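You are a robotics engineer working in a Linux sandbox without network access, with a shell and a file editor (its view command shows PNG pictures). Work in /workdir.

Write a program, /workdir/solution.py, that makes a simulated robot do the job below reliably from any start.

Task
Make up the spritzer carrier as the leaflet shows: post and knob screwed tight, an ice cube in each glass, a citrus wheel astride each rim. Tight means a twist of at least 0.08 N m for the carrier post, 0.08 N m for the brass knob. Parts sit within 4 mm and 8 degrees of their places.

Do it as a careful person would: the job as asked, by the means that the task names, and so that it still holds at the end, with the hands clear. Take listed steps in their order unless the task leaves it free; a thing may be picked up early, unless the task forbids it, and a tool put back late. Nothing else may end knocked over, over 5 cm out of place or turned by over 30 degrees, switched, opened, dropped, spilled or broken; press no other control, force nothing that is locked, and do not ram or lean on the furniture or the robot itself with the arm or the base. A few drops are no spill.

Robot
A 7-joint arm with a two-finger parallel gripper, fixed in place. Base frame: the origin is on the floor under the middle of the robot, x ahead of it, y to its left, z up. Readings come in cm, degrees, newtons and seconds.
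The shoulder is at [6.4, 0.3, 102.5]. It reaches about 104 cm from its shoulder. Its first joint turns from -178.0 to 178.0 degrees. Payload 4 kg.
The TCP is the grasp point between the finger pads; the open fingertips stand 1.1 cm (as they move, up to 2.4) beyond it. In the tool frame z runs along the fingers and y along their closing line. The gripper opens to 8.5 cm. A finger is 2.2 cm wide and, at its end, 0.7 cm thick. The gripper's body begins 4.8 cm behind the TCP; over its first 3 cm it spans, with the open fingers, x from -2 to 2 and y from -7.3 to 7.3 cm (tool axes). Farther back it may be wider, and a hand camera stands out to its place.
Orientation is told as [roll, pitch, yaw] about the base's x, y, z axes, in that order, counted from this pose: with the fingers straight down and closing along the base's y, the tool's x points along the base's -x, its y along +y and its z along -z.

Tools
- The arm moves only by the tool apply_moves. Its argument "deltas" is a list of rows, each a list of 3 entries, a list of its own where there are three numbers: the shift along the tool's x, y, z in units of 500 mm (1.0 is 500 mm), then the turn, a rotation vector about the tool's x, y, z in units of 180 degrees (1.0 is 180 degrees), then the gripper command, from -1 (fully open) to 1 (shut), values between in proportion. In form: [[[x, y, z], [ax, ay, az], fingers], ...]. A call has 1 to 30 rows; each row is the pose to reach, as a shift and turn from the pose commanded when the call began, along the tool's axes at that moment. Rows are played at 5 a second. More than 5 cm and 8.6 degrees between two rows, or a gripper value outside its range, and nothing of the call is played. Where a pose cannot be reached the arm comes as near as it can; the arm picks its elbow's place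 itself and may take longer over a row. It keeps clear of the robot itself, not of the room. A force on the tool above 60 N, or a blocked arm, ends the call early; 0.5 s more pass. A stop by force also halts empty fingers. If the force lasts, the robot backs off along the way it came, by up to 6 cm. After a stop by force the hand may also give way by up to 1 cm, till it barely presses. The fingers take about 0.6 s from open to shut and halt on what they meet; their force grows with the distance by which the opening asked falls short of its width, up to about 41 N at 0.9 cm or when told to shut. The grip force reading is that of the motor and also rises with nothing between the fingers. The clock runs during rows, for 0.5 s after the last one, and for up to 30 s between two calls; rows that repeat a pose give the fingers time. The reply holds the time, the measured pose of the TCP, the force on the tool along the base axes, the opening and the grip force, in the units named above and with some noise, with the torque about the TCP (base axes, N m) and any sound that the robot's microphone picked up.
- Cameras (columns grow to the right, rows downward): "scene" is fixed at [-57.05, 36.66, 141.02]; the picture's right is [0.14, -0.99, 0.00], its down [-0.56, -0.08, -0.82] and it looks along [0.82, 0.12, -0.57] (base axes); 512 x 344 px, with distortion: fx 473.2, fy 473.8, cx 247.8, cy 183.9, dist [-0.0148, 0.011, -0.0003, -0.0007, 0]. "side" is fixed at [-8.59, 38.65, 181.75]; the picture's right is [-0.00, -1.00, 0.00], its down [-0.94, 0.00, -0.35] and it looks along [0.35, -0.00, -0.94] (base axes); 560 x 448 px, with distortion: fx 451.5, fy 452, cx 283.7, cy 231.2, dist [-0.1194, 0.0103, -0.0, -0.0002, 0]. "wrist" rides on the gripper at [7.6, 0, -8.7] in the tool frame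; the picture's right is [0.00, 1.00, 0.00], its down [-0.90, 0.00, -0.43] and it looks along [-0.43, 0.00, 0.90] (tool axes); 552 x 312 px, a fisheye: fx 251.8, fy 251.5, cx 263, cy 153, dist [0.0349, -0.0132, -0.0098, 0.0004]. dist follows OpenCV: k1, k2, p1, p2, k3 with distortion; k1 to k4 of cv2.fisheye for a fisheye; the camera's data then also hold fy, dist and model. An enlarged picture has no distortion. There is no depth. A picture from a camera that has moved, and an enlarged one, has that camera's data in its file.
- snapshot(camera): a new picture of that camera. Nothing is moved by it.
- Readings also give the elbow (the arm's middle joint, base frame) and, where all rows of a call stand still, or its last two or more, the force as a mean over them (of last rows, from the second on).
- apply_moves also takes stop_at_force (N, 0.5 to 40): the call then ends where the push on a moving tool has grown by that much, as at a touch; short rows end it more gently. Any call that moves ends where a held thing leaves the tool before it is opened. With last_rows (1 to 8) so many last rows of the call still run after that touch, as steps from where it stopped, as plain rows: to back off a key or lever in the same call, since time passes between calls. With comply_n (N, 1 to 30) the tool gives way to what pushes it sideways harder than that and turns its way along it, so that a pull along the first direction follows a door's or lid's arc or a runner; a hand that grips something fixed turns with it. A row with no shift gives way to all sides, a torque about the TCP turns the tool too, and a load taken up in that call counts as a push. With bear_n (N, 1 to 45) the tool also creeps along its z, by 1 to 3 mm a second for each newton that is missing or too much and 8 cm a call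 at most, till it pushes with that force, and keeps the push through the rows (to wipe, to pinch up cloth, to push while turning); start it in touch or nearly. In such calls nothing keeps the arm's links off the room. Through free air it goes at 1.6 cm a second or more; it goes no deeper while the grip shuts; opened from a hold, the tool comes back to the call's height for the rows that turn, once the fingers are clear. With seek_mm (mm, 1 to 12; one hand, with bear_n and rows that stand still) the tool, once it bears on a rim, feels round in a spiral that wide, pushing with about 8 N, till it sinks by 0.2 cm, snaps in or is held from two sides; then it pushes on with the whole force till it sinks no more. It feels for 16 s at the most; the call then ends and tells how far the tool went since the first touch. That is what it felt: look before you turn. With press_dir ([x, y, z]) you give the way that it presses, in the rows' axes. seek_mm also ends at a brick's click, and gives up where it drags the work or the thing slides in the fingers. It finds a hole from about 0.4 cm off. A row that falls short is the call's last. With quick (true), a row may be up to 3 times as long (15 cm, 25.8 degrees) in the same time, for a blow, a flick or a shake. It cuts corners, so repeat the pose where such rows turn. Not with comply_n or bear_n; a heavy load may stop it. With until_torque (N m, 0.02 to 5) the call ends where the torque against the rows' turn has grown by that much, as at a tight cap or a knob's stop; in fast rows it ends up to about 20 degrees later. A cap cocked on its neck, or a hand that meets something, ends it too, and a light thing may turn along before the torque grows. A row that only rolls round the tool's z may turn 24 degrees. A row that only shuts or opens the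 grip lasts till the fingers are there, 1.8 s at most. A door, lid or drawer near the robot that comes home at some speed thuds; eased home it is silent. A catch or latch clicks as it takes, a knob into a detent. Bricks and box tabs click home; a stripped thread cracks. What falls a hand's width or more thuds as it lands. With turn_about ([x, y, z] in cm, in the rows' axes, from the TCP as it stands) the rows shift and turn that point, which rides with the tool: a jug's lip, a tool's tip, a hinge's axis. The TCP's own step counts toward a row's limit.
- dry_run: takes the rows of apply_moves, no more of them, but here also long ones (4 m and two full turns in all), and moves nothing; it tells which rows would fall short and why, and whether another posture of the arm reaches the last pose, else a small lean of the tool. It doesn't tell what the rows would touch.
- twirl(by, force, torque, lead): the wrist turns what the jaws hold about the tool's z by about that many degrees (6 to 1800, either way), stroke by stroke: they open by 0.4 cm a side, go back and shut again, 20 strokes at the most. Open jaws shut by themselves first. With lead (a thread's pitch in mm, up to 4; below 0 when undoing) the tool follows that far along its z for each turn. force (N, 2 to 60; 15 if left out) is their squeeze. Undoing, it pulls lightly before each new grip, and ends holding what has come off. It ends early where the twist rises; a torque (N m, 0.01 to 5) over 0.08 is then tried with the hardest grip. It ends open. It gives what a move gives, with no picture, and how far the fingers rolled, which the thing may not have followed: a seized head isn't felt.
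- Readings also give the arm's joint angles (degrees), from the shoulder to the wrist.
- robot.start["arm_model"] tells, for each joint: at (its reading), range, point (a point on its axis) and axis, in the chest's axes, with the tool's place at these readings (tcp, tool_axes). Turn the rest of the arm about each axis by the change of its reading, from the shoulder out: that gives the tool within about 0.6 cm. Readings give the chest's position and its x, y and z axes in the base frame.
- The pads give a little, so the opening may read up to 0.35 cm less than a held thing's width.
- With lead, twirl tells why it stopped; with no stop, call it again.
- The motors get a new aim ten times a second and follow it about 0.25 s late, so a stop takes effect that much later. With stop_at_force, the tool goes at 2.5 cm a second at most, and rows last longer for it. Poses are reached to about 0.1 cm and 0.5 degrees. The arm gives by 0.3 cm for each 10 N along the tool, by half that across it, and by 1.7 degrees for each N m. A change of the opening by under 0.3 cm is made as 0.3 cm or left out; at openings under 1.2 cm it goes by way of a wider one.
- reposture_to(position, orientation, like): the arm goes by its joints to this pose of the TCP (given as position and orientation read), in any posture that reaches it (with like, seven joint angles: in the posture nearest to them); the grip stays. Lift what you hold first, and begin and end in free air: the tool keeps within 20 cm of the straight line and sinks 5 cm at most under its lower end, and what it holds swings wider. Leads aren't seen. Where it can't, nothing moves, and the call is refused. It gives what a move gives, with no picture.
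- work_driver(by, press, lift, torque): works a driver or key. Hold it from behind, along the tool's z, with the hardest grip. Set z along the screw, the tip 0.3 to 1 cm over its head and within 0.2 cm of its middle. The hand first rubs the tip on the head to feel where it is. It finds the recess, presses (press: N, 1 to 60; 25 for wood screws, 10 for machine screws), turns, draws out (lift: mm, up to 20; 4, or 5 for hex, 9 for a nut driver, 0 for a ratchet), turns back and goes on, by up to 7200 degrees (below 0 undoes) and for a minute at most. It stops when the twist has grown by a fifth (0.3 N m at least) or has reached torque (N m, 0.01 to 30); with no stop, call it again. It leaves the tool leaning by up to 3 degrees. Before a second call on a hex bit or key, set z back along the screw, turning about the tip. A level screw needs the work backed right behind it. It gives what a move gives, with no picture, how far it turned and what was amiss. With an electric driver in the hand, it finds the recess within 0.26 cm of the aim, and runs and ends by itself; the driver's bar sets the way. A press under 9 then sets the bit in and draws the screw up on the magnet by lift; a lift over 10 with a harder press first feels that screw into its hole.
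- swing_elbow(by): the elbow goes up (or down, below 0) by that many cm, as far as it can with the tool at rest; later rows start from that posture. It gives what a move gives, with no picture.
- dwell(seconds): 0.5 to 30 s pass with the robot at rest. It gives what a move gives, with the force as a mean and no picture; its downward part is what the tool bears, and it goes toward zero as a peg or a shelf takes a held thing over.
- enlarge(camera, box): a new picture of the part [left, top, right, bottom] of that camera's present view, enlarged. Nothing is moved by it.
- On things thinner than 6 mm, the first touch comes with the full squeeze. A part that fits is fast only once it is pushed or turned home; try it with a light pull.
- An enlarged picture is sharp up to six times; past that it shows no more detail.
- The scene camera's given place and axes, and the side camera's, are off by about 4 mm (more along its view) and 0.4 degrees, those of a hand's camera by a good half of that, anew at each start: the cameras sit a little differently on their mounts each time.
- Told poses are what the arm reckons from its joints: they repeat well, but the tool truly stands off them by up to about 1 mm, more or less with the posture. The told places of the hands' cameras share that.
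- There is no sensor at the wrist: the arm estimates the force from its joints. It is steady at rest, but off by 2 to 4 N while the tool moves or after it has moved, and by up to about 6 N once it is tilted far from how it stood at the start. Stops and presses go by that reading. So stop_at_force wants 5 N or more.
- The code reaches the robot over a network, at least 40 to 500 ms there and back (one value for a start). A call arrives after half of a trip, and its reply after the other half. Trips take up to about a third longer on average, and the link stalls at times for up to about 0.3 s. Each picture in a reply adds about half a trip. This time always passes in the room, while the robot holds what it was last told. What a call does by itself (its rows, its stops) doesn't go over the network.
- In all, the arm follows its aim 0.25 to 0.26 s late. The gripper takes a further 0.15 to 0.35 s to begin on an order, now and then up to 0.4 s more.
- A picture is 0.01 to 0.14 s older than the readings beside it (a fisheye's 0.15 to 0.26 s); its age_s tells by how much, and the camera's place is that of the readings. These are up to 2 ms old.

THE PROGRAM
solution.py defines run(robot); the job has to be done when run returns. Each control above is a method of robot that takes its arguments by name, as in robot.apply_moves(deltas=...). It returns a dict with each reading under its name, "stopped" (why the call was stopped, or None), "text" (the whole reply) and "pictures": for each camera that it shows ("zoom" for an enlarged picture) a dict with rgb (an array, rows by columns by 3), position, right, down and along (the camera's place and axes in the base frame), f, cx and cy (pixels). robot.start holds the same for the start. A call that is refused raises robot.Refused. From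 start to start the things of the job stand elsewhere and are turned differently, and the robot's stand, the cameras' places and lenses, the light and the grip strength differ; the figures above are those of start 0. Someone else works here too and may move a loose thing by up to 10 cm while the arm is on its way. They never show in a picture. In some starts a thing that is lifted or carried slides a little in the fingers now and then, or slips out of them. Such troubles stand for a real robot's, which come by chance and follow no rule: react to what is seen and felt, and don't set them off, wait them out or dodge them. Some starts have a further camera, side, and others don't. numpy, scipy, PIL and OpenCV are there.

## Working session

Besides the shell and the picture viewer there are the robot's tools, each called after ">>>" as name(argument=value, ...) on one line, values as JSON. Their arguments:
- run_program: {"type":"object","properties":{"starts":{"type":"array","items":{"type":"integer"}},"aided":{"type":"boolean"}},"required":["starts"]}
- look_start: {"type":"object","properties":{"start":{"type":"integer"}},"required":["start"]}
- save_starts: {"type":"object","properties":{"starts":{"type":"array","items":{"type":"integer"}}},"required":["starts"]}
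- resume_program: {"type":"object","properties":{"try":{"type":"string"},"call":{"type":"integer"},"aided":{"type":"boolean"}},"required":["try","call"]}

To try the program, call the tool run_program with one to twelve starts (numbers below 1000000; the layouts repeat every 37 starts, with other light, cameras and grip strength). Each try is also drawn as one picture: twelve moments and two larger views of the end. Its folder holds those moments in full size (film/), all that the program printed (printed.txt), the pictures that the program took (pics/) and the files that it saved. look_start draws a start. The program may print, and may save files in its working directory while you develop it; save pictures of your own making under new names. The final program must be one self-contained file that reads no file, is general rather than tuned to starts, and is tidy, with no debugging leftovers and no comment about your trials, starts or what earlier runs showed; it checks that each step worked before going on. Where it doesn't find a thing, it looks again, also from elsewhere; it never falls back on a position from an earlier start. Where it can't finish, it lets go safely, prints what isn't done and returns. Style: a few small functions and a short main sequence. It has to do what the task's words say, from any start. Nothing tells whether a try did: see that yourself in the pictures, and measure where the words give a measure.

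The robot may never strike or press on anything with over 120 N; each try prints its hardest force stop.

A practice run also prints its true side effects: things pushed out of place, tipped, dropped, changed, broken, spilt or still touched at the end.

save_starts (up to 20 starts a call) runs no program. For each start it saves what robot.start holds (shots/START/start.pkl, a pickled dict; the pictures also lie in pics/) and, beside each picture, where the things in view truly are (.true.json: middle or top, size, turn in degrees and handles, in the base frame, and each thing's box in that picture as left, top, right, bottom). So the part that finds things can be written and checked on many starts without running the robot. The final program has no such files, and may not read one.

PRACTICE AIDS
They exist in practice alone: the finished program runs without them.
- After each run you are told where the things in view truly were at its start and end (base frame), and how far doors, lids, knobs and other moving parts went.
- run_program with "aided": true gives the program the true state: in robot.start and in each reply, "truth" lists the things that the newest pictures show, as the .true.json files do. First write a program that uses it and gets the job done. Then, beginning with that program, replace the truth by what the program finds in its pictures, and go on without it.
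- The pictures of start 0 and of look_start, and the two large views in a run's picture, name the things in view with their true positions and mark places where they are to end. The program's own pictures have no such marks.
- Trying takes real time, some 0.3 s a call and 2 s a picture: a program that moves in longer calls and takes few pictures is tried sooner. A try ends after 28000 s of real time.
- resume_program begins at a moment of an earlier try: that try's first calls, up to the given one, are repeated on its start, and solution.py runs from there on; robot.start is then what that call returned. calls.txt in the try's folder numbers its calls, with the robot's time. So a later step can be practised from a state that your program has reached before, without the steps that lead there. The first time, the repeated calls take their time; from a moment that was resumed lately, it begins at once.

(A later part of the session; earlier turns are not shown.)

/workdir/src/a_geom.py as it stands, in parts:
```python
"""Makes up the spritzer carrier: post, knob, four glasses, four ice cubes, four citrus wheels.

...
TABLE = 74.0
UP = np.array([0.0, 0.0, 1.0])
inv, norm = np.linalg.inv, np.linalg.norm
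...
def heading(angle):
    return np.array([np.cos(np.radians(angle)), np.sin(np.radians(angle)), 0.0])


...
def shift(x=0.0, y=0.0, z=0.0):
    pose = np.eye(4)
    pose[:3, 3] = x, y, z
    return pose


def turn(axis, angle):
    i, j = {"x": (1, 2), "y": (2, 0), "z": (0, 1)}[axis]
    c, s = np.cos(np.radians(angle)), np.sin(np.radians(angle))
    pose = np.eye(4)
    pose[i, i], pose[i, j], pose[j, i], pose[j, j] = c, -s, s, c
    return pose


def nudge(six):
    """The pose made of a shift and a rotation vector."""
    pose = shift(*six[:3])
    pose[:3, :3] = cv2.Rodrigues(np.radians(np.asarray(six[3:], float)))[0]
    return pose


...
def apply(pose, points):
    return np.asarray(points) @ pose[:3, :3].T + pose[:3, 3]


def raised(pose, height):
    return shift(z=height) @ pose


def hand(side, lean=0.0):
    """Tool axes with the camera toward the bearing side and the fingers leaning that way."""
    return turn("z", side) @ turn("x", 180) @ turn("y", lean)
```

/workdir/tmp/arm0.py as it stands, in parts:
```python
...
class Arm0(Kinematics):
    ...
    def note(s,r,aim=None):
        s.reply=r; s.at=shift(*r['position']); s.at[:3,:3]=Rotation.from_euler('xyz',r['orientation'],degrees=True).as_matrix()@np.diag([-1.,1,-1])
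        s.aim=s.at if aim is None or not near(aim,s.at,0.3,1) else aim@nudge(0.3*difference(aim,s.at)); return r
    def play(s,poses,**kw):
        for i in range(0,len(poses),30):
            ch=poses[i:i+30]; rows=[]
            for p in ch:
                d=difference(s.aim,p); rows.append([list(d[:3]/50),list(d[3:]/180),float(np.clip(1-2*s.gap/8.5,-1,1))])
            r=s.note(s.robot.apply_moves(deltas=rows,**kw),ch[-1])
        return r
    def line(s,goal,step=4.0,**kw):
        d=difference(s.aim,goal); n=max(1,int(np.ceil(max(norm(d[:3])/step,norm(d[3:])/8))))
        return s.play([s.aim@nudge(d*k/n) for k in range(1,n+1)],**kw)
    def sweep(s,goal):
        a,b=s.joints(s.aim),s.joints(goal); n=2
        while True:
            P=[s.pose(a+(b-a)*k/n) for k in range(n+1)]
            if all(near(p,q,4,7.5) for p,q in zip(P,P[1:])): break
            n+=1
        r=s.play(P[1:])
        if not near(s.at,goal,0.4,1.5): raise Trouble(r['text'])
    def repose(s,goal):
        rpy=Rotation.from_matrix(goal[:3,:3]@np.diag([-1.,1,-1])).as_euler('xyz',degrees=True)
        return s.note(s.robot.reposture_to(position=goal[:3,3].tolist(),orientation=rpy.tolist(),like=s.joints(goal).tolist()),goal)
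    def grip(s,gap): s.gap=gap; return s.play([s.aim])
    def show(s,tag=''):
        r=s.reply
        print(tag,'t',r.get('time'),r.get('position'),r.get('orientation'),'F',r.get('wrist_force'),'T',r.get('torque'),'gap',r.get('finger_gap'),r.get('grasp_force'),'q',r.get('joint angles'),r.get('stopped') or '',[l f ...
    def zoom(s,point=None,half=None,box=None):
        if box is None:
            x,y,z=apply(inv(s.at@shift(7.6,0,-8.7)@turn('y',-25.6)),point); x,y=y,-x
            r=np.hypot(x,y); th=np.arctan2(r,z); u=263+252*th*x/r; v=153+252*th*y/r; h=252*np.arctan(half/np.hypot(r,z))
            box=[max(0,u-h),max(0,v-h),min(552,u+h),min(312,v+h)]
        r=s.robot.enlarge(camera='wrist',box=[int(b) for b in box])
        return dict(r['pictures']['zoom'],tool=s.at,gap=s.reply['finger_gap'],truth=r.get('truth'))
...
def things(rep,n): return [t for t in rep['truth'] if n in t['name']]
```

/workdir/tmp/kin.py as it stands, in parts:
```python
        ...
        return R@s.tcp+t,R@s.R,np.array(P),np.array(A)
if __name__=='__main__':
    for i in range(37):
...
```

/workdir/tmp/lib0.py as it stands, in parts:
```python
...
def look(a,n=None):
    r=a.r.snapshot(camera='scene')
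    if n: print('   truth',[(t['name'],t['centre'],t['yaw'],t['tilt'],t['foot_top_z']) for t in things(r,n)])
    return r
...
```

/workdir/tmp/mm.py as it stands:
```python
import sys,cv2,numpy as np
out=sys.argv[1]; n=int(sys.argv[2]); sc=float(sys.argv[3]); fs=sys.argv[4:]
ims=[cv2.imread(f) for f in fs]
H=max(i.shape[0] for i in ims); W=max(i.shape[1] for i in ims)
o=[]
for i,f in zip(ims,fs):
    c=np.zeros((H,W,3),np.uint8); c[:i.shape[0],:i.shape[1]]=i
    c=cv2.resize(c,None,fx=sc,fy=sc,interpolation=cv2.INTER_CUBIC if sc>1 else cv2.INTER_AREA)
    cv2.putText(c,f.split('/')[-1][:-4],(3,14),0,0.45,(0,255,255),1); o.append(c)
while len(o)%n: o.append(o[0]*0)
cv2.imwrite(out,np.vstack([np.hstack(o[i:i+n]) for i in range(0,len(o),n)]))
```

View /workdir/tmp/a.png

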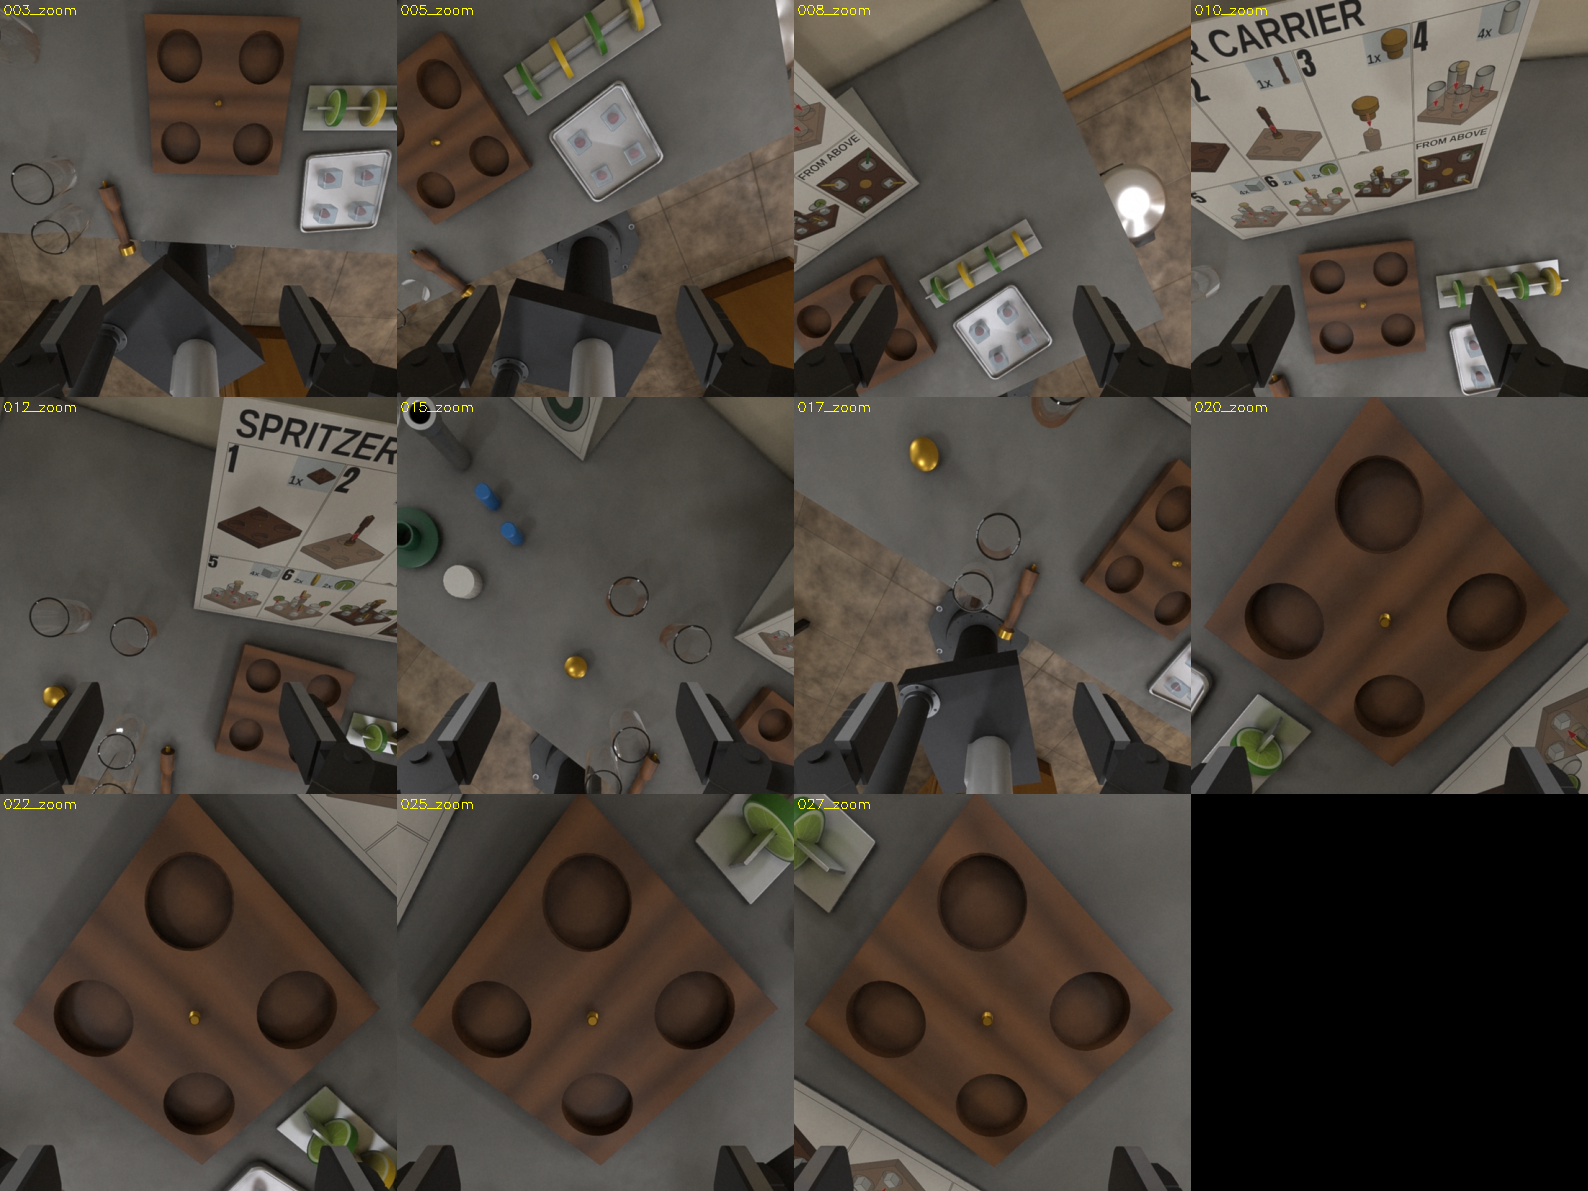

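View /workdir/tmp/b.png

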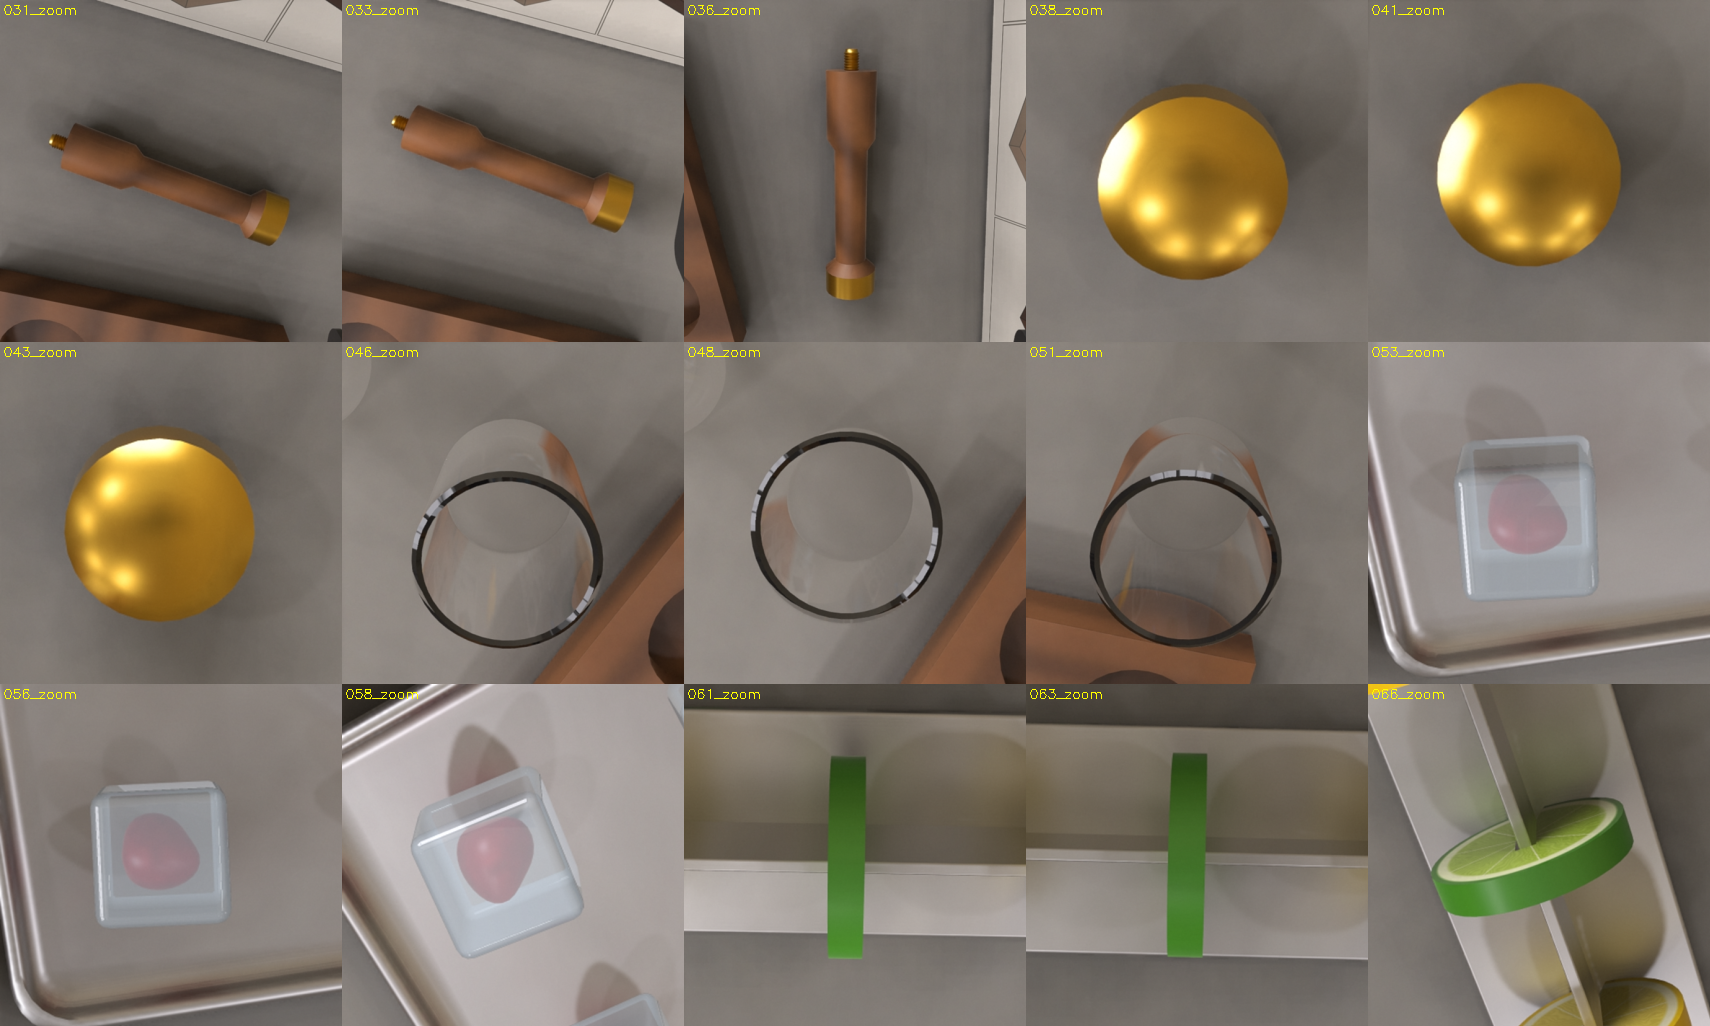

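```bash
cd /workdir; cat > tmp/t.py <<'E'
exec(open('/workdir/src/a_geom.py').read()); exec(open('/workdir/tmp/arm0.py').read())
np.set_printoptions(precision=2,suppress=True)
def proj(p,P):
    P=np.asarray(P,float)-p['position']; return np.stack([p['cx']+p['f']*(P@p['right'])/(P@p['along']),p['cy']+p['f']*(P@p['down'])/(P@p['along'])],-1)
rows=[]
for s in (0,2,8,17):
    d=pickle.load(open(f'runs/008_start{s}/data.pkl','rb'))
    print(s,[np.median(v['rgb'][:350].reshape(-1,3),0) for v in d['survey']])
    print('  ',[np.median((v['rgb'][:350]/(v['rgb'][:350,:,1:2]+.1)).reshape(-1,3),0)[[0,2]] for v in d['survey']])
    ims=[]
    g=np.median(np.concatenate([np.log((v['rgb'][:350]+4.)/(v['rgb'][:350,:,1:2]+4.)).reshape(-1,3) for v in d['survey']]),0)
    v=d['survey'][0]
    L=np.log(cv2.GaussianBlur(v['rgb'].astype(np.float32),(0,0),0.8)+4)-g
    a=L[...,0]-L[...,1]; b=L[...,1]-L[...,2]
    f=lambda x,k:cv2.applyColorMap(np.clip(128+x*k,0,255).astype(np.uint8),cv2.COLORMAP_JET)
    rows.append(np.hstack([v['rgb'][:400,:,::-1],f(a,200)[:400],f(b,120)[:400]]))
    for v in d['close']:
        if v['name'] in('cube','knob','lime','post') and s in (0,8):
            L=np.log(cv2.GaussianBlur(v['rgb'].astype(np.float32),(0,0),3)+4)-g
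            t=min(things(v,v['name']),key=lambda t:norm(proj(v,t['centre'])-276)); u=proj(v,t['centre']).astype(int)
            print('    ',v['name'],*[np.array([L[u[1],u[0]+o,0]-L[u[1],u[0]+o,1],L[u[1],u[0]+o,1]-L[u[1],u[0]+o,2],L[u[1],u[0]+o,1]]) for o in (0,85,170)])
cv2.imwrite('tmp/a.png',np.vstack(rows))
E
python3 tmp/t.py
```

```text
0 [array([123., 113., 105.]), array([127., 118., 110.]), array([122., 109.,  98.]), array([153., 145., 134.]), array([132., 123., 116.]), array([146., 138., 130.]), array([119., 107.,  97.])]
   [array([1.06, 0.94]), array([1.06, 0.94]), array([1.11, 0.85]), array([1.05, 0.94]), array([1.05, 0.95]), array([1.05, 0.95]), array([1.06, 0.94])]
     post [0.34 0.31 4.34] [0.13 0.14 3.84] [0.01 0.02 4.29]
     post [0.35 0.32 4.5 ] [0.12 0.14 4.01] [0.01 0.01 4.44]
     post [0.36 0.35 4.26] [ 0.   -0.    4.59] [-0.   -0.    4.69]
     knob [0.27 1.12 4.52] [0.3 1.2 4.6] [0.01 0.02 4.51]
     knob [0.27 1.15 4.48] [0.3  1.22 4.57] [0.01 0.03 4.43]
     knob [0.28 1.16 4.56] [0.29 1.21 4.75] [0.  0.  4.7]
     cube [ 0.12 -0.1   4.93] [-0.09 -0.1   5.1 ] [-0.01 -0.04  5.02]
     cube [ 0.13 -0.11  4.86] [-0.08 -0.09  4.96] [ 0.   -0.02  4.88]
     cube [ 0.08 -0.1   5.01] [-0.07 -0.08  5.11] [-0.01 -0.05  5.13]
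     lime [-0.54  0.88  4.75] [0.02 0.04 4.77] [0.03 0.05 4.71]
     lime [-0.56  0.88  4.75] [0.  0.  4.8] [ 0.01 -0.01  4.9 ]
     lime [-0.13  0.29  5.26] [-0.52  0.96  4.59] [0.01 0.02 4.93]
2 [array([87., 80., 74.]), array([93., 88., 79.]), array([92., 86., 77.]), array([125., 118., 103.]), array([80., 77., 71.]), array([76., 74., 68.]), array([90., 86., 79.])]
   [array([1.04, 0.93]), array([1.04, 0.94]), array([1.06, 0.91]), array([1.05, 0.93]), array([1.04, 0.92]), array([1.03, 0.93]), array([1.03, 0.94])]
8 [array([81., 81., 79.]), array([90., 90., 86.]), array([86., 86., 82.]), array([100.,  96.,  93.]), array([84., 87., 86.]), array([89., 93., 94.]), array([96., 96., 94.])]
   [array([0.97, 1.  ]), array([0.98, 0.98]), array([0.99, 0.96]), array([0.97, 0.99]), array([0.97, 1.  ]), array([0.96, 1.01]), array([0.97, 1.  ])]
     post [0.33 0.26 4.26] [ 0.01 -0.01  4.45] [-0.01 -0.02  4.56]
     post [0.32 0.26 4.26] [0.01 0.   4.39] [-0.01 -0.01  4.56]
     post [0.33 0.29 4.22] [0.32 0.27 4.21] [0.26 1.06 4.46]
     knob [0.25 1.11 4.24] [0.28 1.15 4.45] [0.01 0.01 4.29]
     knob [0.25 1.09 4.3 ] [0.29 1.17 4.43] [0.02 0.02 4.26]
     knob [0.25 1.1  4.3 ] [0.29 1.23 4.47] [-0.01 -0.    4.43]
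     cube [ 0.12 -0.1   4.67] [-0.07 -0.08  4.9 ] [-0.   -0.03  4.76]
     cube [ 0.13 -0.11  4.68] [-0.07 -0.09  4.9 ] [ 0.   -0.02  4.77]
     cube [ 0.13 -0.1   4.7 ] [-0.07 -0.08  5.02] [-0.01 -0.02  4.97]
     lime [-0.55  0.84  4.53] [-0.02 -0.01  4.91] [-0.01 -0.03  4.93]
     lime [-0.58  0.9   4.57] [-0.03  0.06  4.68] [-0.   -0.01  4.77]
     lime [-0.23  0.36  4.9 ] [0.03 0.12 4.29] [0.05 0.17 4.4 ]
17 [array([114., 103.,  92.]), array([120., 108.,  97.]), array([111.,  97.,  81.]), array([129., 118., 105.]), array([120., 110., 100.]), array([125., 115., 106.]), array([113., 101.,  87.])]
   [array([1.09, 0.9 ]), array([1.09, 0.9 ]), array([1.13, 0.85]), array([1.08, 0.91]), array([1.08, 0.92]), array([1.08, 0.93]), array([1.1, 0.9])]
```

View /workdir/tmp/a.png

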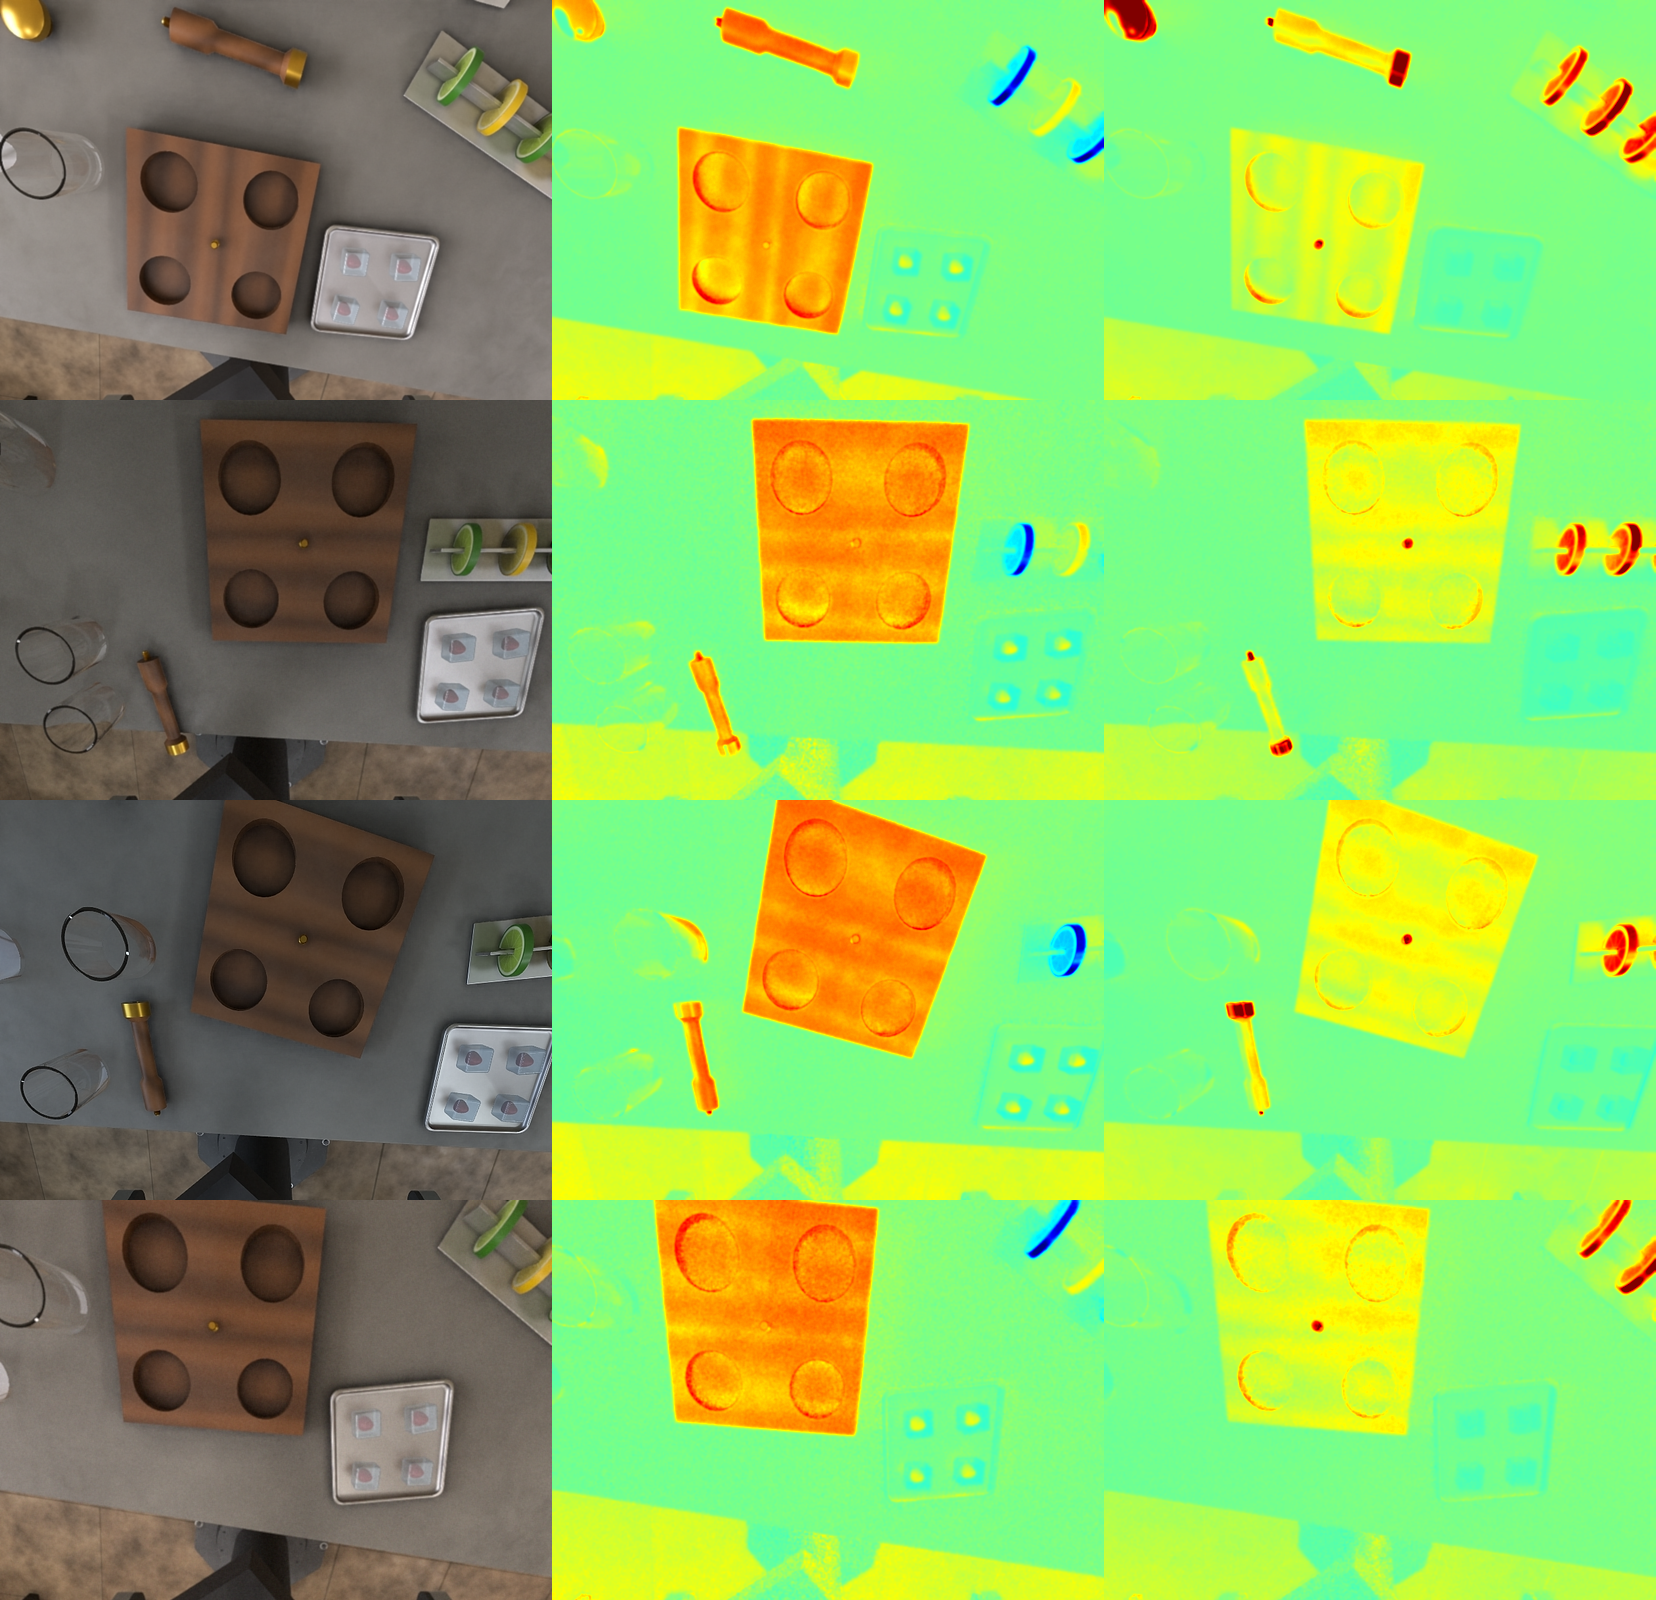

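```bash
cd /workdir; cat > src/b_shapes.py <<'E'


# ---------------------------------------------------------------- shapes
# A shape is a list of convex parts, each given by its corner points. A thing's own frame
# has its origin in the middle of its foot and z along its axis.

def box(xs, ys, zs):
    return np.array(list(product(xs, ys, zs)), float)


def rings(*profile, x=0.0, y=0.0, n=40):
    """Points on circles, given as (radius, height), round an upright axis."""
    a = np.linspace(0, 2 * np.pi, n, endpoint=False)
    return np.vstack([np.c_[x + r * np.cos(a), y + r * np.sin(a), np.full(n, z)] for r, z in profile])


def rounded_cube(half, radius):
    ball = np.array([p for p in product((-1, 0, 1), repeat=3) if any(p)], float)
    ball *= radius / norm(ball, axis=1)[:, None]
    inner = (radius - half, half - radius)
    corners = (box(inner, inner, inner)[:, None] + ball).reshape(-1, 3)
    return corners[ConvexHull(corners).vertices] + half * UP


DECK, POCKET_DEPTH, POCKET_RADIUS, POCKET_OFFSET, STUD = 3.0, 2.0, 3.1, 5.2, 1.0
POST_LENGTH, POST_WIDTH = 12.5, 2.6
KNOB_HEIGHT, KNOB_WIDTH = 3.3, 3.8
GLASS_HEIGHT, GLASS_WIDTH, RIM_RADIUS = 8.5, 5.8, 2.78
CUBE_WIDTH = 2.8
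WHEEL_RADIUS, WHEEL_WIDTH = 2.4, 0.8
POCKETS = [np.array(c) * POCKET_OFFSET for c in ((1, 1), (-1, 1), (-1, -1), (1, -1))]

SHAPES = {
    "carrier": [box((-9.8, 9.8), (-9.8, 9.8), (0, DECK))],
    "post": [rings((1.5, 0), (1.5, 1.3), (0.9, 2.0)), rings((0.9, 2.0), (0.9, 8.7)),
             rings((0.9, 8.7), (1.3, 9.3), (1.3, POST_LENGTH)),
             rings((0.35, POST_LENGTH), (0.35, POST_LENGTH + STUD))],
    "knob": [rings((1.9, 1.8), (1.9, 3.0), (1.0, 3.25), (0.1, KNOB_HEIGHT)), rings((1.1, 0), (1.1, 1.8))],
    "glass": [rings((GLASS_WIDTH / 2, 0), (GLASS_WIDTH / 2, GLASS_HEIGHT))],
    "cube": [rounded_cube(CUBE_WIDTH / 2, 0.25)],
    "wheel": [apply(turn("x", 90), rings((WHEEL_RADIUS, -WHEEL_WIDTH / 2), (WHEEL_RADIUS, WHEEL_WIDTH / 2)))],
}


def finger_tip(gap):
    """How far the finger tips stand beyond the tool point at this opening."""
    return np.sqrt(32.5 - (gap / 2 - 0.6) ** 2) - 3.28


def finger_shape(gap):
    y, z = gap / 2, finger_tip(gap)
    one = [box((-1.1, 1.1), (y, y + 0.7), (z - 3.8, z)),
           box((-0.8, 0.8), (y + 0.7, y + 1.3), (z - 3.8, z - 0.7)),
           np.vstack([box((-1.4, 1.4), (y, y + 3.1), (z - 4.3,)), box((-1.4, 1.4), (y, y + 1.4), (z - 3.6,)),
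                      box((-2, 2), (1.0, 6.9), (-7.3,))])]
    return one + [part * [1, -1, 1] for part in one] + [box((-2, 2), (-3.5, 3.5), (-8.3, -4.8))]
E
cat > tmp/vis0.py <<'E'
class View:
    def __init__(s,pic,grey,fix=np.eye(4)):
        s.pic=pic; s.tool=pic['tool']
        s.told=np.eye(4); s.told[:3]=np.c_[pic['right'],pic['down'],pic['along'],pic['position']]
        s.fix=fix; s.f=pic['f']; s.c=np.array([pic['cx'],pic['cy']])
        L=np.log(cv2.GaussianBlur(pic['rgb'].astype(np.float32),(0,0),0.8)+4)
        red=L[...,0]-L[...,1]-grey[0]; yel=L[...,1]-L[...,2]-grey[1]
        s.ch={'light':L.mean(2),'dark':-L.mean(2),'warm':red+np.minimum(yel,0.4),'yellow':yel,'red':red,'cool':-red-yel}
        m=np.zeros(L.shape[:2],np.uint8)
        for part in finger_shape(pic['gap']):
            cv2.fillConvexPoly(m,cv2.convexHull(np.clip(s.project(apply(s.tool,part)),-5e3,5e3).astype(np.int32)),1)
        s.hidden=cv2.dilate(m,np.ones((15,15)))
    def project(s,P,fix=None):
        q=apply(inv(s.told@(s.fix if fix is None else fix)),P); return s.c+s.f*q[...,:2]/np.maximum(q[...,2:],0.5)
    def read(s,ch,uv):
        uv=uv.astype(np.float32); return cv2.remap(s.ch[ch],uv[...,0],uv[...,1],cv2.INTER_LINEAR,borderMode=cv2.BORDER_REPLICATE)
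    def sees(s,uv):
        h,w=s.hidden.shape; u,v=np.round(uv[...,0]).astype(int),np.round(uv[...,1]).astype(int)
        ok=(u>3)&(v>3)&(u<w-4)&(v<h-4); return ok&(s.hidden[np.clip(v,0,h-1),np.clip(u,0,w-1)]==0)
def outline(view,parts,pose,step=5):
    hulls=[]
    for part in parts:
        uv=view.project(apply(pose,part)).astype(np.float32); i=cv2.convexHull(uv,returnPoints=False).ravel(); hulls.append((part[i],uv[i]))
    X,N=[],[]
    for k,(P,uv) in enumerate(hulls):
        e=np.roll(uv,-1,0)-uv; l=norm(e,axis=1)+1e-9; cum=np.r_[0,np.cumsum(l)]
        t=np.linspace(0,cum[-1],int(np.clip(cum[-1]/step,8,200)),endpoint=False); i=np.searchsorted(cum,t,side='right')-1; f=((t-cum[i])/l[i])[:,None]
        x=P[i]*(1-f)+np.roll(P,-1,0)[i]*f; n=(e/l[:,None])[i][:,::-1]*[1,-1]; u=uv[i]+f*e[i]
        keep=np.ones(len(x),bool)
        for j,(_,o) in enumerate(hulls):
            if j!=k: keep&=np.array([cv2.pointPolygonTest(o,(float(a),float(b)),True)<-1.5 for a,b in u])
        X.append(x[keep]); N.append(n[keep])
    return np.vstack(X),np.vstack(N)
def edges(view,parts,pose,ch,reach,least=0.03):
    X,N=outline(view,parts,pose); W=apply(pose,X); uv=view.project(W)
    ok=view.sees(uv); X,N,uv=X[ok],N[ok],uv[ok]
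    if not len(X): return X,N,uv,np.zeros(0)
    scale=view.f/np.mean(apply(inv(view.told),W)[:,2]); r=max(3,int(reach*scale)); s=np.arange(-r-3,r+3.1,0.5)
    prof=sum(view.read(ch,uv[:,None]+s[None,:,None]*N[:,None]+t*(N[:,::-1]*[1,-1])[:,None]) for t in (-1.5,0,1.5))/3
    resp=-ndimage.gaussian_filter1d(prof,2.0,axis=1,order=1)[:,6:-6]*8; s=s[6:-6]
    k=np.clip(resp.argmax(1),1,len(s)-2); i=np.arange(len(k)); a,b,c=resp[i,k-1],resp[i,k],resp[i,k+1]
    d=s[k]+0.25*np.clip((a-c)/np.minimum(a-2*b+c,-1e-6),-2,2)
    return X,N,uv+d[:,None]*N,b
E
cat > tmp/cal.py <<'E'
for f in ('src/a_geom.py','src/b_shapes.py','tmp/arm0.py','tmp/vis0.py'): exec(open('/workdir/'+f).read())
np.set_printoptions(precision=3,suppress=True,linewidth=170)
def grey_of(d): 
    L=np.log(np.concatenate([v['rgb'][:350].reshape(-1,3) for v in d['survey']])+4.); return np.median(L[:,:2]-L[:,1:],0)
def calib(s,shape_free=True,verbose=True):
    d=pickle.load(open(f'runs/008_start{s}/data.pkl','rb')); g=grey_of(d)
    V=[View(p,g) for p in d['calib']+d['survey'][:1]+d['survey'][3:4]]
    t=things(d['calib'][0],'spritzer carrier')[0]
    x=np.r_[t['centre'][:2],t['yaw'],np.zeros(6),9.8,3.0,3.1,5.2,0]
    pose=lambda x:shift(x[0],x[1],TABLE+x[13])@turn('z',x[2])
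    for reach in (0.6,0.4,0.2,0.12):
        obs=[]; fix=nudge(x[3:9])
        for v in V:
            v.fix=fix
            X,N,U,w=edges(v,[box((-x[9],x[9]),(-x[9],x[9]),(0,x[10]))],pose(x),'warm',reach); k=w>0.1
            obs.append((v,None,X[k]/[x[9],x[9],x[10]],N[k],U[k]))
            for c in POCKETS:
                c=np.sign(c); X,N,U,w=edges(v,[rings((x[11],x[10]),x=c[0]*x[12],y=c[1]*x[12])],pose(x),'dark',reach); k=w>0.05
                obs.append((v,c,(X[k,:2]-c*x[12])/x[11],N[k],U[k]))
        def res(x):
            fix=nudge(x[3:9]); r=[]
            for v,c,X,N,U in obs:
                P=X*[x[9],x[9],x[10]] if c is None else np.c_[X*x[11]+c*x[12],np.full(len(X),x[10])]
                r.append(((v.project(apply(pose(x),P),fix)-U)*N).sum(1))
            return np.concatenate(r+[x[3:6]/0.25,x[6:9]/0.25,[x[13]*1000]])
        sol=least_squares(res,x,loss='cauchy',f_scale=1.0); x=sol.x
    if verbose: print(s,t['centre'],t['yaw'],x,np.median(abs(sol.fun)),len(sol.fun))
    return d,g,nudge(x[3:9])
if __name__=='__main__':
    for s in (0,2,8,17): calib(s)
E
time python3 tmp/cal.py
```

```text
0 [23.4, 37.8, 76.0] -133.0 [  23.423   37.707 -133.3      0.234   -0.212    0.251   -0.471    0.088   -0.162    9.848    2.382    2.982    5.419    0.   ] 0.362684666203937 2296
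2 [42.7, 36.3, 76.0] -43.0 [ 42.776  36.307 -42.553   0.316  -0.074  -0.698  -0.096   0.241  -0.193   9.797   2.961   2.972   5.39    0.   ] 0.2335194714930844 2463
8 [42.3, 36.8, 76.0] -57.0 [ 42.312  36.815 -56.424  -0.109   0.09   -0.076   0.053   0.208  -0.287   9.784   2.131   2.973   5.386   0.614] 0.2849858899792309 2457
17 [31.0, 46.7, 76.0] 141.0 [ 30.946  46.679 140.652  -0.319   0.227   0.168  -0.053   0.227   0.262   9.76    2.977   2.952   5.37    0.   ] 0.36671096655462876 2391
real	0m3.161s
user	0m5.308s
sys	0m0.226s
```

```bash
cd /workdir; cat > solution.py <<'E'
for f in ('src/a_geom.py','src/b_shapes.py','tmp/arm0.py'): exec(open('/workdir/'+f).read())
def run(robot):
    sys.stdout=open('log.txt','w',buffering=1)
    a=Arm0(robot); out=[]
    def T(n,at=None):
        r=robot.snapshot(camera='side' if 0 else 'scene'); ts=things(r,n) or things(robot.snapshot(camera='wrist'),n)
        if at is not None: ts=sorted(ts,key=lambda t:norm(np.array(t['centre'][:2])-at[:2]))[:1]
        print('      truth',[(t['name'],t['centre'],t['yaw'],t['tilt'],t['foot_top_z']) for t in ts]); return ts[0] if ts else None
    def pic(tag,p,h): out.append(dict(a.zoom(p,h),name=tag))
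    def scene(P,half):
        c=robot.start['pictures']['scene']; q=np.array(P)-c['position']; z=q@c['along']; u=c['cx']+c['f']*(q@c['right'])/z; v=c['cy']+c['f']*(q@c['down'])/z; h=half*c['f']/z
        robot.enlarge(camera='scene',box=[int(u-1.5*h),int(v-h),int(u+1.5*h),int(v+h)])
    def ontip(): return a.at[:3,3]
    a.repose(shift(30,45,104)@hand(60))
    post=T('post'); car=T('spritzer carrier'); C=np.array([23.42,37.75,77.]); cy=-133.3
    ax=heading(post['yaw']); foot=np.array(post['centre'])-6.75*ax; g=7.0
    P=shift(*(foot+g*ax))@hand(post['yaw']+180,40)@shift(z=-1.7)
    a.gap=4.5; a.sweep(raised(P,7)); a.line(P,stop_at_force=8); a.show('down'); a.grip(0); a.show('shut')
    a.line(raised(P,10)); a.show('up'); T('post'); pic('post lifted',apply(a.at,[2,0,3]),8)
    spot=C+5.4*heading(cy)
    Q=shift(*(spot+g*UP))@hand(60-100,-50)@shift(z=-1.7)
    a.sweep(raised(P,14)); a.sweep(raised(Q,8)); a.show('over'); T('post'); pic('post upright',apply(a.at,[2,0,3]),8)
    a.line(raised(Q,1)); a.line(raised(Q,-1),stop_at_force=5); a.show('set'); T('post')
    a.grip(4.5); T('post'); a.line(a.aim@shift(z=-5)); a.line(raised(a.aim,10)); t=T('post')
    c=np.array(t['centre']); c[2]=t['foot_top_z'][0]+11.9
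    P=shift(*c)@hand(60); a.sweep(raised(P,7)); pic('post standing',c,5); a.line(P); a.grip(0); a.show('regrasp'); T('post')
    a.line(raised(P,2.5)); P=shift(C[0],C[1],c[2])@hand(60); a.line(raised(P,1.6)); a.show('over stud'); T('post'); pic('post over stud',C+5*UP,8); scene(C+UP,2.5)
    a.line(P,stop_at_force=6); a.show('touch'); T('post'); scene(C+UP,2.5)
    a.play([a.aim]*3,bear_n=10,seek_mm=4); a.show('seek'); T('post'); scene(C+UP,2.5)
    for i in range(8):
        r=a.note(robot.twirl(by=360,force=30,torque=0.12,lead=1.25)); a.show('twirl'); T('post')
        if 'twist' in r['text'] or 'tight' in r['text']: break
    scene(C+UP,2.5); T('spritzer carrier')
    a.grip(5); a.line(raised(a.aim,8)); pic('post on',C+12*UP,3)
    pickle.dump(out,open('data.pkl','wb'))
E
```

```text
(no output)
```

>>> run_program(starts=[0], aided=true)

```text
start 0: the program ran to its end; ended at 168 s after 48 calls; force stops 0; side effects: none; picture: runs/009_start0/film.png
truly, at the start (base frame, cm): spritzer carrier middle [23.4, 37.8, 76.0], turned -133.0 degrees; spritzer glass middle [-5.1, 58.3, 78.2], turned -19.0 degrees; berry ice cube middle [31.4, 22.4, 75.9], turned -46.0 degrees; lime wheel middle [51.7, 37.3, 76.9], turned 28.0 degrees; spritzer glass middle [8.3, 77.5, 78.2], turned -112.0 degrees; berry ice cube middle [36.0, 18.6, 75.9], turned -42.0 degrees; lemon wheel middle [54.1, 32.6, 76.9], turned 28.0 degrees; spritzer glass middle [15.5, 52.7, 78.2], turned 99.0 degrees; berry ice cube middle [35.2, 27.0, 75.9], turned -38.0 degrees; lime wheel middle [56.5, 28.0, 76.9], turned 28.0 degrees; spritzer glass middle [8.4, 59.4, 78.2], turned -35.0 degrees; berry ice cube middle [39.8, 23.2, 75.9], turned -34.0 degrees; lemon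 wheel middle [59.0, 23.4, 76.9], turned 28.0 degrees; carrier post middle [35.7, 51.1, 75.4], turned 129.0 degrees; brass knob middle [21.5, 63.2, 75.6], turned -137.0 degrees; ice dish middle [35.6, 22.8, 74.6], turned -40.0 degrees
truly, at the end (base frame, cm): spritzer carrier middle [23.9, 36.9, 76.0], turned -134.0 degrees; spritzer glass middle [-5.1, 58.3, 78.2], turned -19.0 degrees; berry ice cube middle [31.4, 22.4, 75.9], turned -46.0 degrees; lime wheel middle [51.7, 37.3, 76.9], turned 28.0 degrees; spritzer glass middle [8.3, 77.5, 78.2], turned -112.0 degrees; berry ice cube middle [36.0, 18.6, 75.9], turned -42.0 degrees; lemon wheel middle [54.1, 32.6, 76.9], turned 28.0 degrees; spritzer glass middle [15.5, 52.7, 78.2], turned 99.0 degrees; berry ice cube middle [35.2, 27.0, 75.9], turned -38.0 degrees; lime wheel middle [56.5, 28.0, 76.9], turned 28.0 degrees; spritzer glass middle [8.4, 59.4, 78.2], turned -35.0 degrees; berry ice cube middle [39.8, 23.2, 75.9], turned -34.0 degrees; lemon wheel middle [59.0, 23.4, 76.9], turned 28.0 degrees; carrier post middle [23.9, 36.9, 83.6], turned -48.0 degrees; brass knob middle [21.5, 63.2, 75.6], turned -137.0 degrees; ice dish middle [35.6, 22.8, 74.6], turned -40.0 degrees
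```

```bash
cd /workdir; d=$(ls -d runs/* | tail -1); cat $d/log.txt | cut -c1-420; python3 tmp/mm.py tmp/a.png 5 0.6 $d/pics/*zoom.png
```

```text
      truth [('carrier post', [35.7, 51.1, 75.4], 129.0, 91, [73.8, 77.0])]
      truth [('spritzer carrier', [23.4, 37.8, 76.0], -133.0, 0, [74.0, 78.0])]
down t 16.9 [34.8, 52.12, 76.63] [0.1, 40.0, 129.1] F [-2.1, -0.8, 1.4] T [0.29, -0.12, 0.14] gap 4.52 0.1 q [85.3, 77.1, 32.4, 39.1, 1.8, 89.5, -121.8]  
shut t 18.9 [34.81, 52.14, 76.72] [0.0, 39.9, 129.0] F [-1.3, -1.3, 2.9] T [0.39, -0.01, 0.06] gap 1.8 40.8 q [85.3, 76.9, 32.4, 39.2, 1.7, 89.4, -121.8]  
up t 20.3 [34.86, 52.08, 86.64] [0.1, 39.9, 129.0] F [-1.0, 1.0, -0.5] T [0.04, -0.12, -0.04] gap 1.8 40.4 q [85.0, 69.6, 33.3, 37.1, 3.7, 97.6, -117.4]  
      truth [('carrier post', [35.7, 51.2, 85.3], -160.0, 92, [83.5, 87.1])]
over t 27.2 [20.76, 33.0, 93.09] [0.1, -49.8, 139.9] F [-0.3, 2.3, -1.3] T [-0.21, 0.04, 0.13] gap 1.77 40.8 q [30.6, 28.6, 3.2, 118.3, -51.1, 68.4, -32.4]  
      truth [('carrier post', [19.7, 34.0, 91.8], -48.0, 2, [85.0, 98.6])]
set t 31.1 [20.67, 32.92, 84.87] [0.2, -49.8, 139.9] F [0.7, 1.8, 0.2] T [-0.19, 0.28, 0.18] gap 1.77 40.6 q [29.7, 40.2, 2.1, 121.0, -56.8, 59.8, -19.8] stopped in row 1: the force on the tool changed by as much as was asked; the commanded pose now lies on the row's line, as far along as the tool got ["stopped in row 1: the force on the tool changed by as much as was asked; the commanded pose now lies on the row's l
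      truth [('carrier post', [19.7, 33.9, 83.6], -48.0, 2, [76.8, 90.4])]
      truth [('carrier post', [19.9, 33.8, 83.6], -48.0, 0, [76.8, 90.3])]
      truth [('carrier post', [19.9, 33.8, 83.5], -48.0, 0, [76.8, 90.3])]
regrasp t 44.3 [19.91, 33.79, 88.7] [-0.1, 0.2, -120.0] F [-0.2, 1.2, 1.3] T [-0.2, -0.16, -0.07] gap 2.6 40.1 q [58.0, 20.6, -12.1, 115.1, 5.9, 44.5, -13.5]  
      truth [('carrier post', [19.9, 33.8, 83.6], -48.0, 0, [76.8, 90.3])]
over stud t 47.1 [23.45, 37.79, 90.26] [-0.2, 0.2, -120.1] F [-1.0, 1.0, -0.9] T [-0.09, -0.17, -0.06] gap 2.6 40.7 q [56.4, 24.6, -11.7, 104.7, 6.0, 51.1, -10.8]  
      truth [('carrier post', [23.4, 37.8, 85.2], -48.0, 0, [78.4, 91.9])]
touch t 50.4 [23.38, 37.74, 89.09] [0.1, -0.1, -120.0] F [-2.1, 1.1, 1.7] T [-0.05, -0.27, -0.09] gap 2.6 40.9 q [56.9, 25.8, -11.4, 105.5, 6.6, 49.5, -11.5] stopped in row 1: the force on the tool changed by as much as was asked; the commanded pose now lies on the row's line, as far along as the tool got ["stopped in row 1: the force on the tool changed by as much as was asked; the commanded pose now lies on the row
      truth [('carrier post', [23.4, 37.7, 83.9], -48.0, 0, [77.2, 90.7])]
seek t 63.6 [23.87, 36.85, 89.05] [-0.1, 0.8, -120.0] F [3.5, 7.9, 6.2] T [-0.04, -0.16, -0.16] gap 2.57 40.7 q [55.3, 24.6, -11.8, 107.6, 6.7, 47.6, -10.5]  ['the tool went since the first touch: [0.47, -0.92, -0.05]']
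      truth [('carrier post', [23.9, 36.9, 83.9], -46.0, 0, [77.2, 90.7])]
twirl t 88.1 [23.85, 36.89, 88.92] [-0.2, -1.0, 59.8] F [-0.2, 0.0, 0.5] T [-0.05, -0.03, -0.1] gap 3.84 0.0 q [85.6, 25.5, 29.4, 108.8, -16.1, 48.8, -168.2]  ['fingers rolled: 360.0', 'strokes: 3']
      truth [('carrier post', [23.8, 36.9, 83.8], -45.0, 0, [77.1, 90.6])]
twirl t 121.5 [23.78, 36.77, 88.85] [-0.6, -0.8, 59.6] F [-1.1, -0.2, -0.5] T [0.09, -0.28, -0.06] gap 3.84 0.2 q [86.3, 25.7, 30.1, 109.0, -16.0, 48.8, -168.7]  ['fingers rolled: 360.0', 'strokes: 3']
      truth [('carrier post', [23.9, 36.9, 83.7], -44.0, 0, [76.9, 90.4])]
twirl t 163.2 [23.84, 36.81, 88.72] [-0.4, 0.2, 114.5] F [0.1, 1.5, -1.1] T [-0.07, 0.03, -0.13] gap 3.88 0.2 q [75.7, 24.8, 15.7, 108.0, -8.3, 48.1, -121.4] the twist at the wrist rose to the torque asked for ['fingers rolled: 324.0', 'strokes: 4', 'stopped: the twist at the wrist rose to the torque asked for']
      truth [('carrier post', [23.9, 36.9, 83.6], -48.0, 0, [76.8, 90.3])]
      truth [('spritzer carrier', [23.9, 36.9, 76.0], -134.0, 0, [74.0, 78.0])]
```

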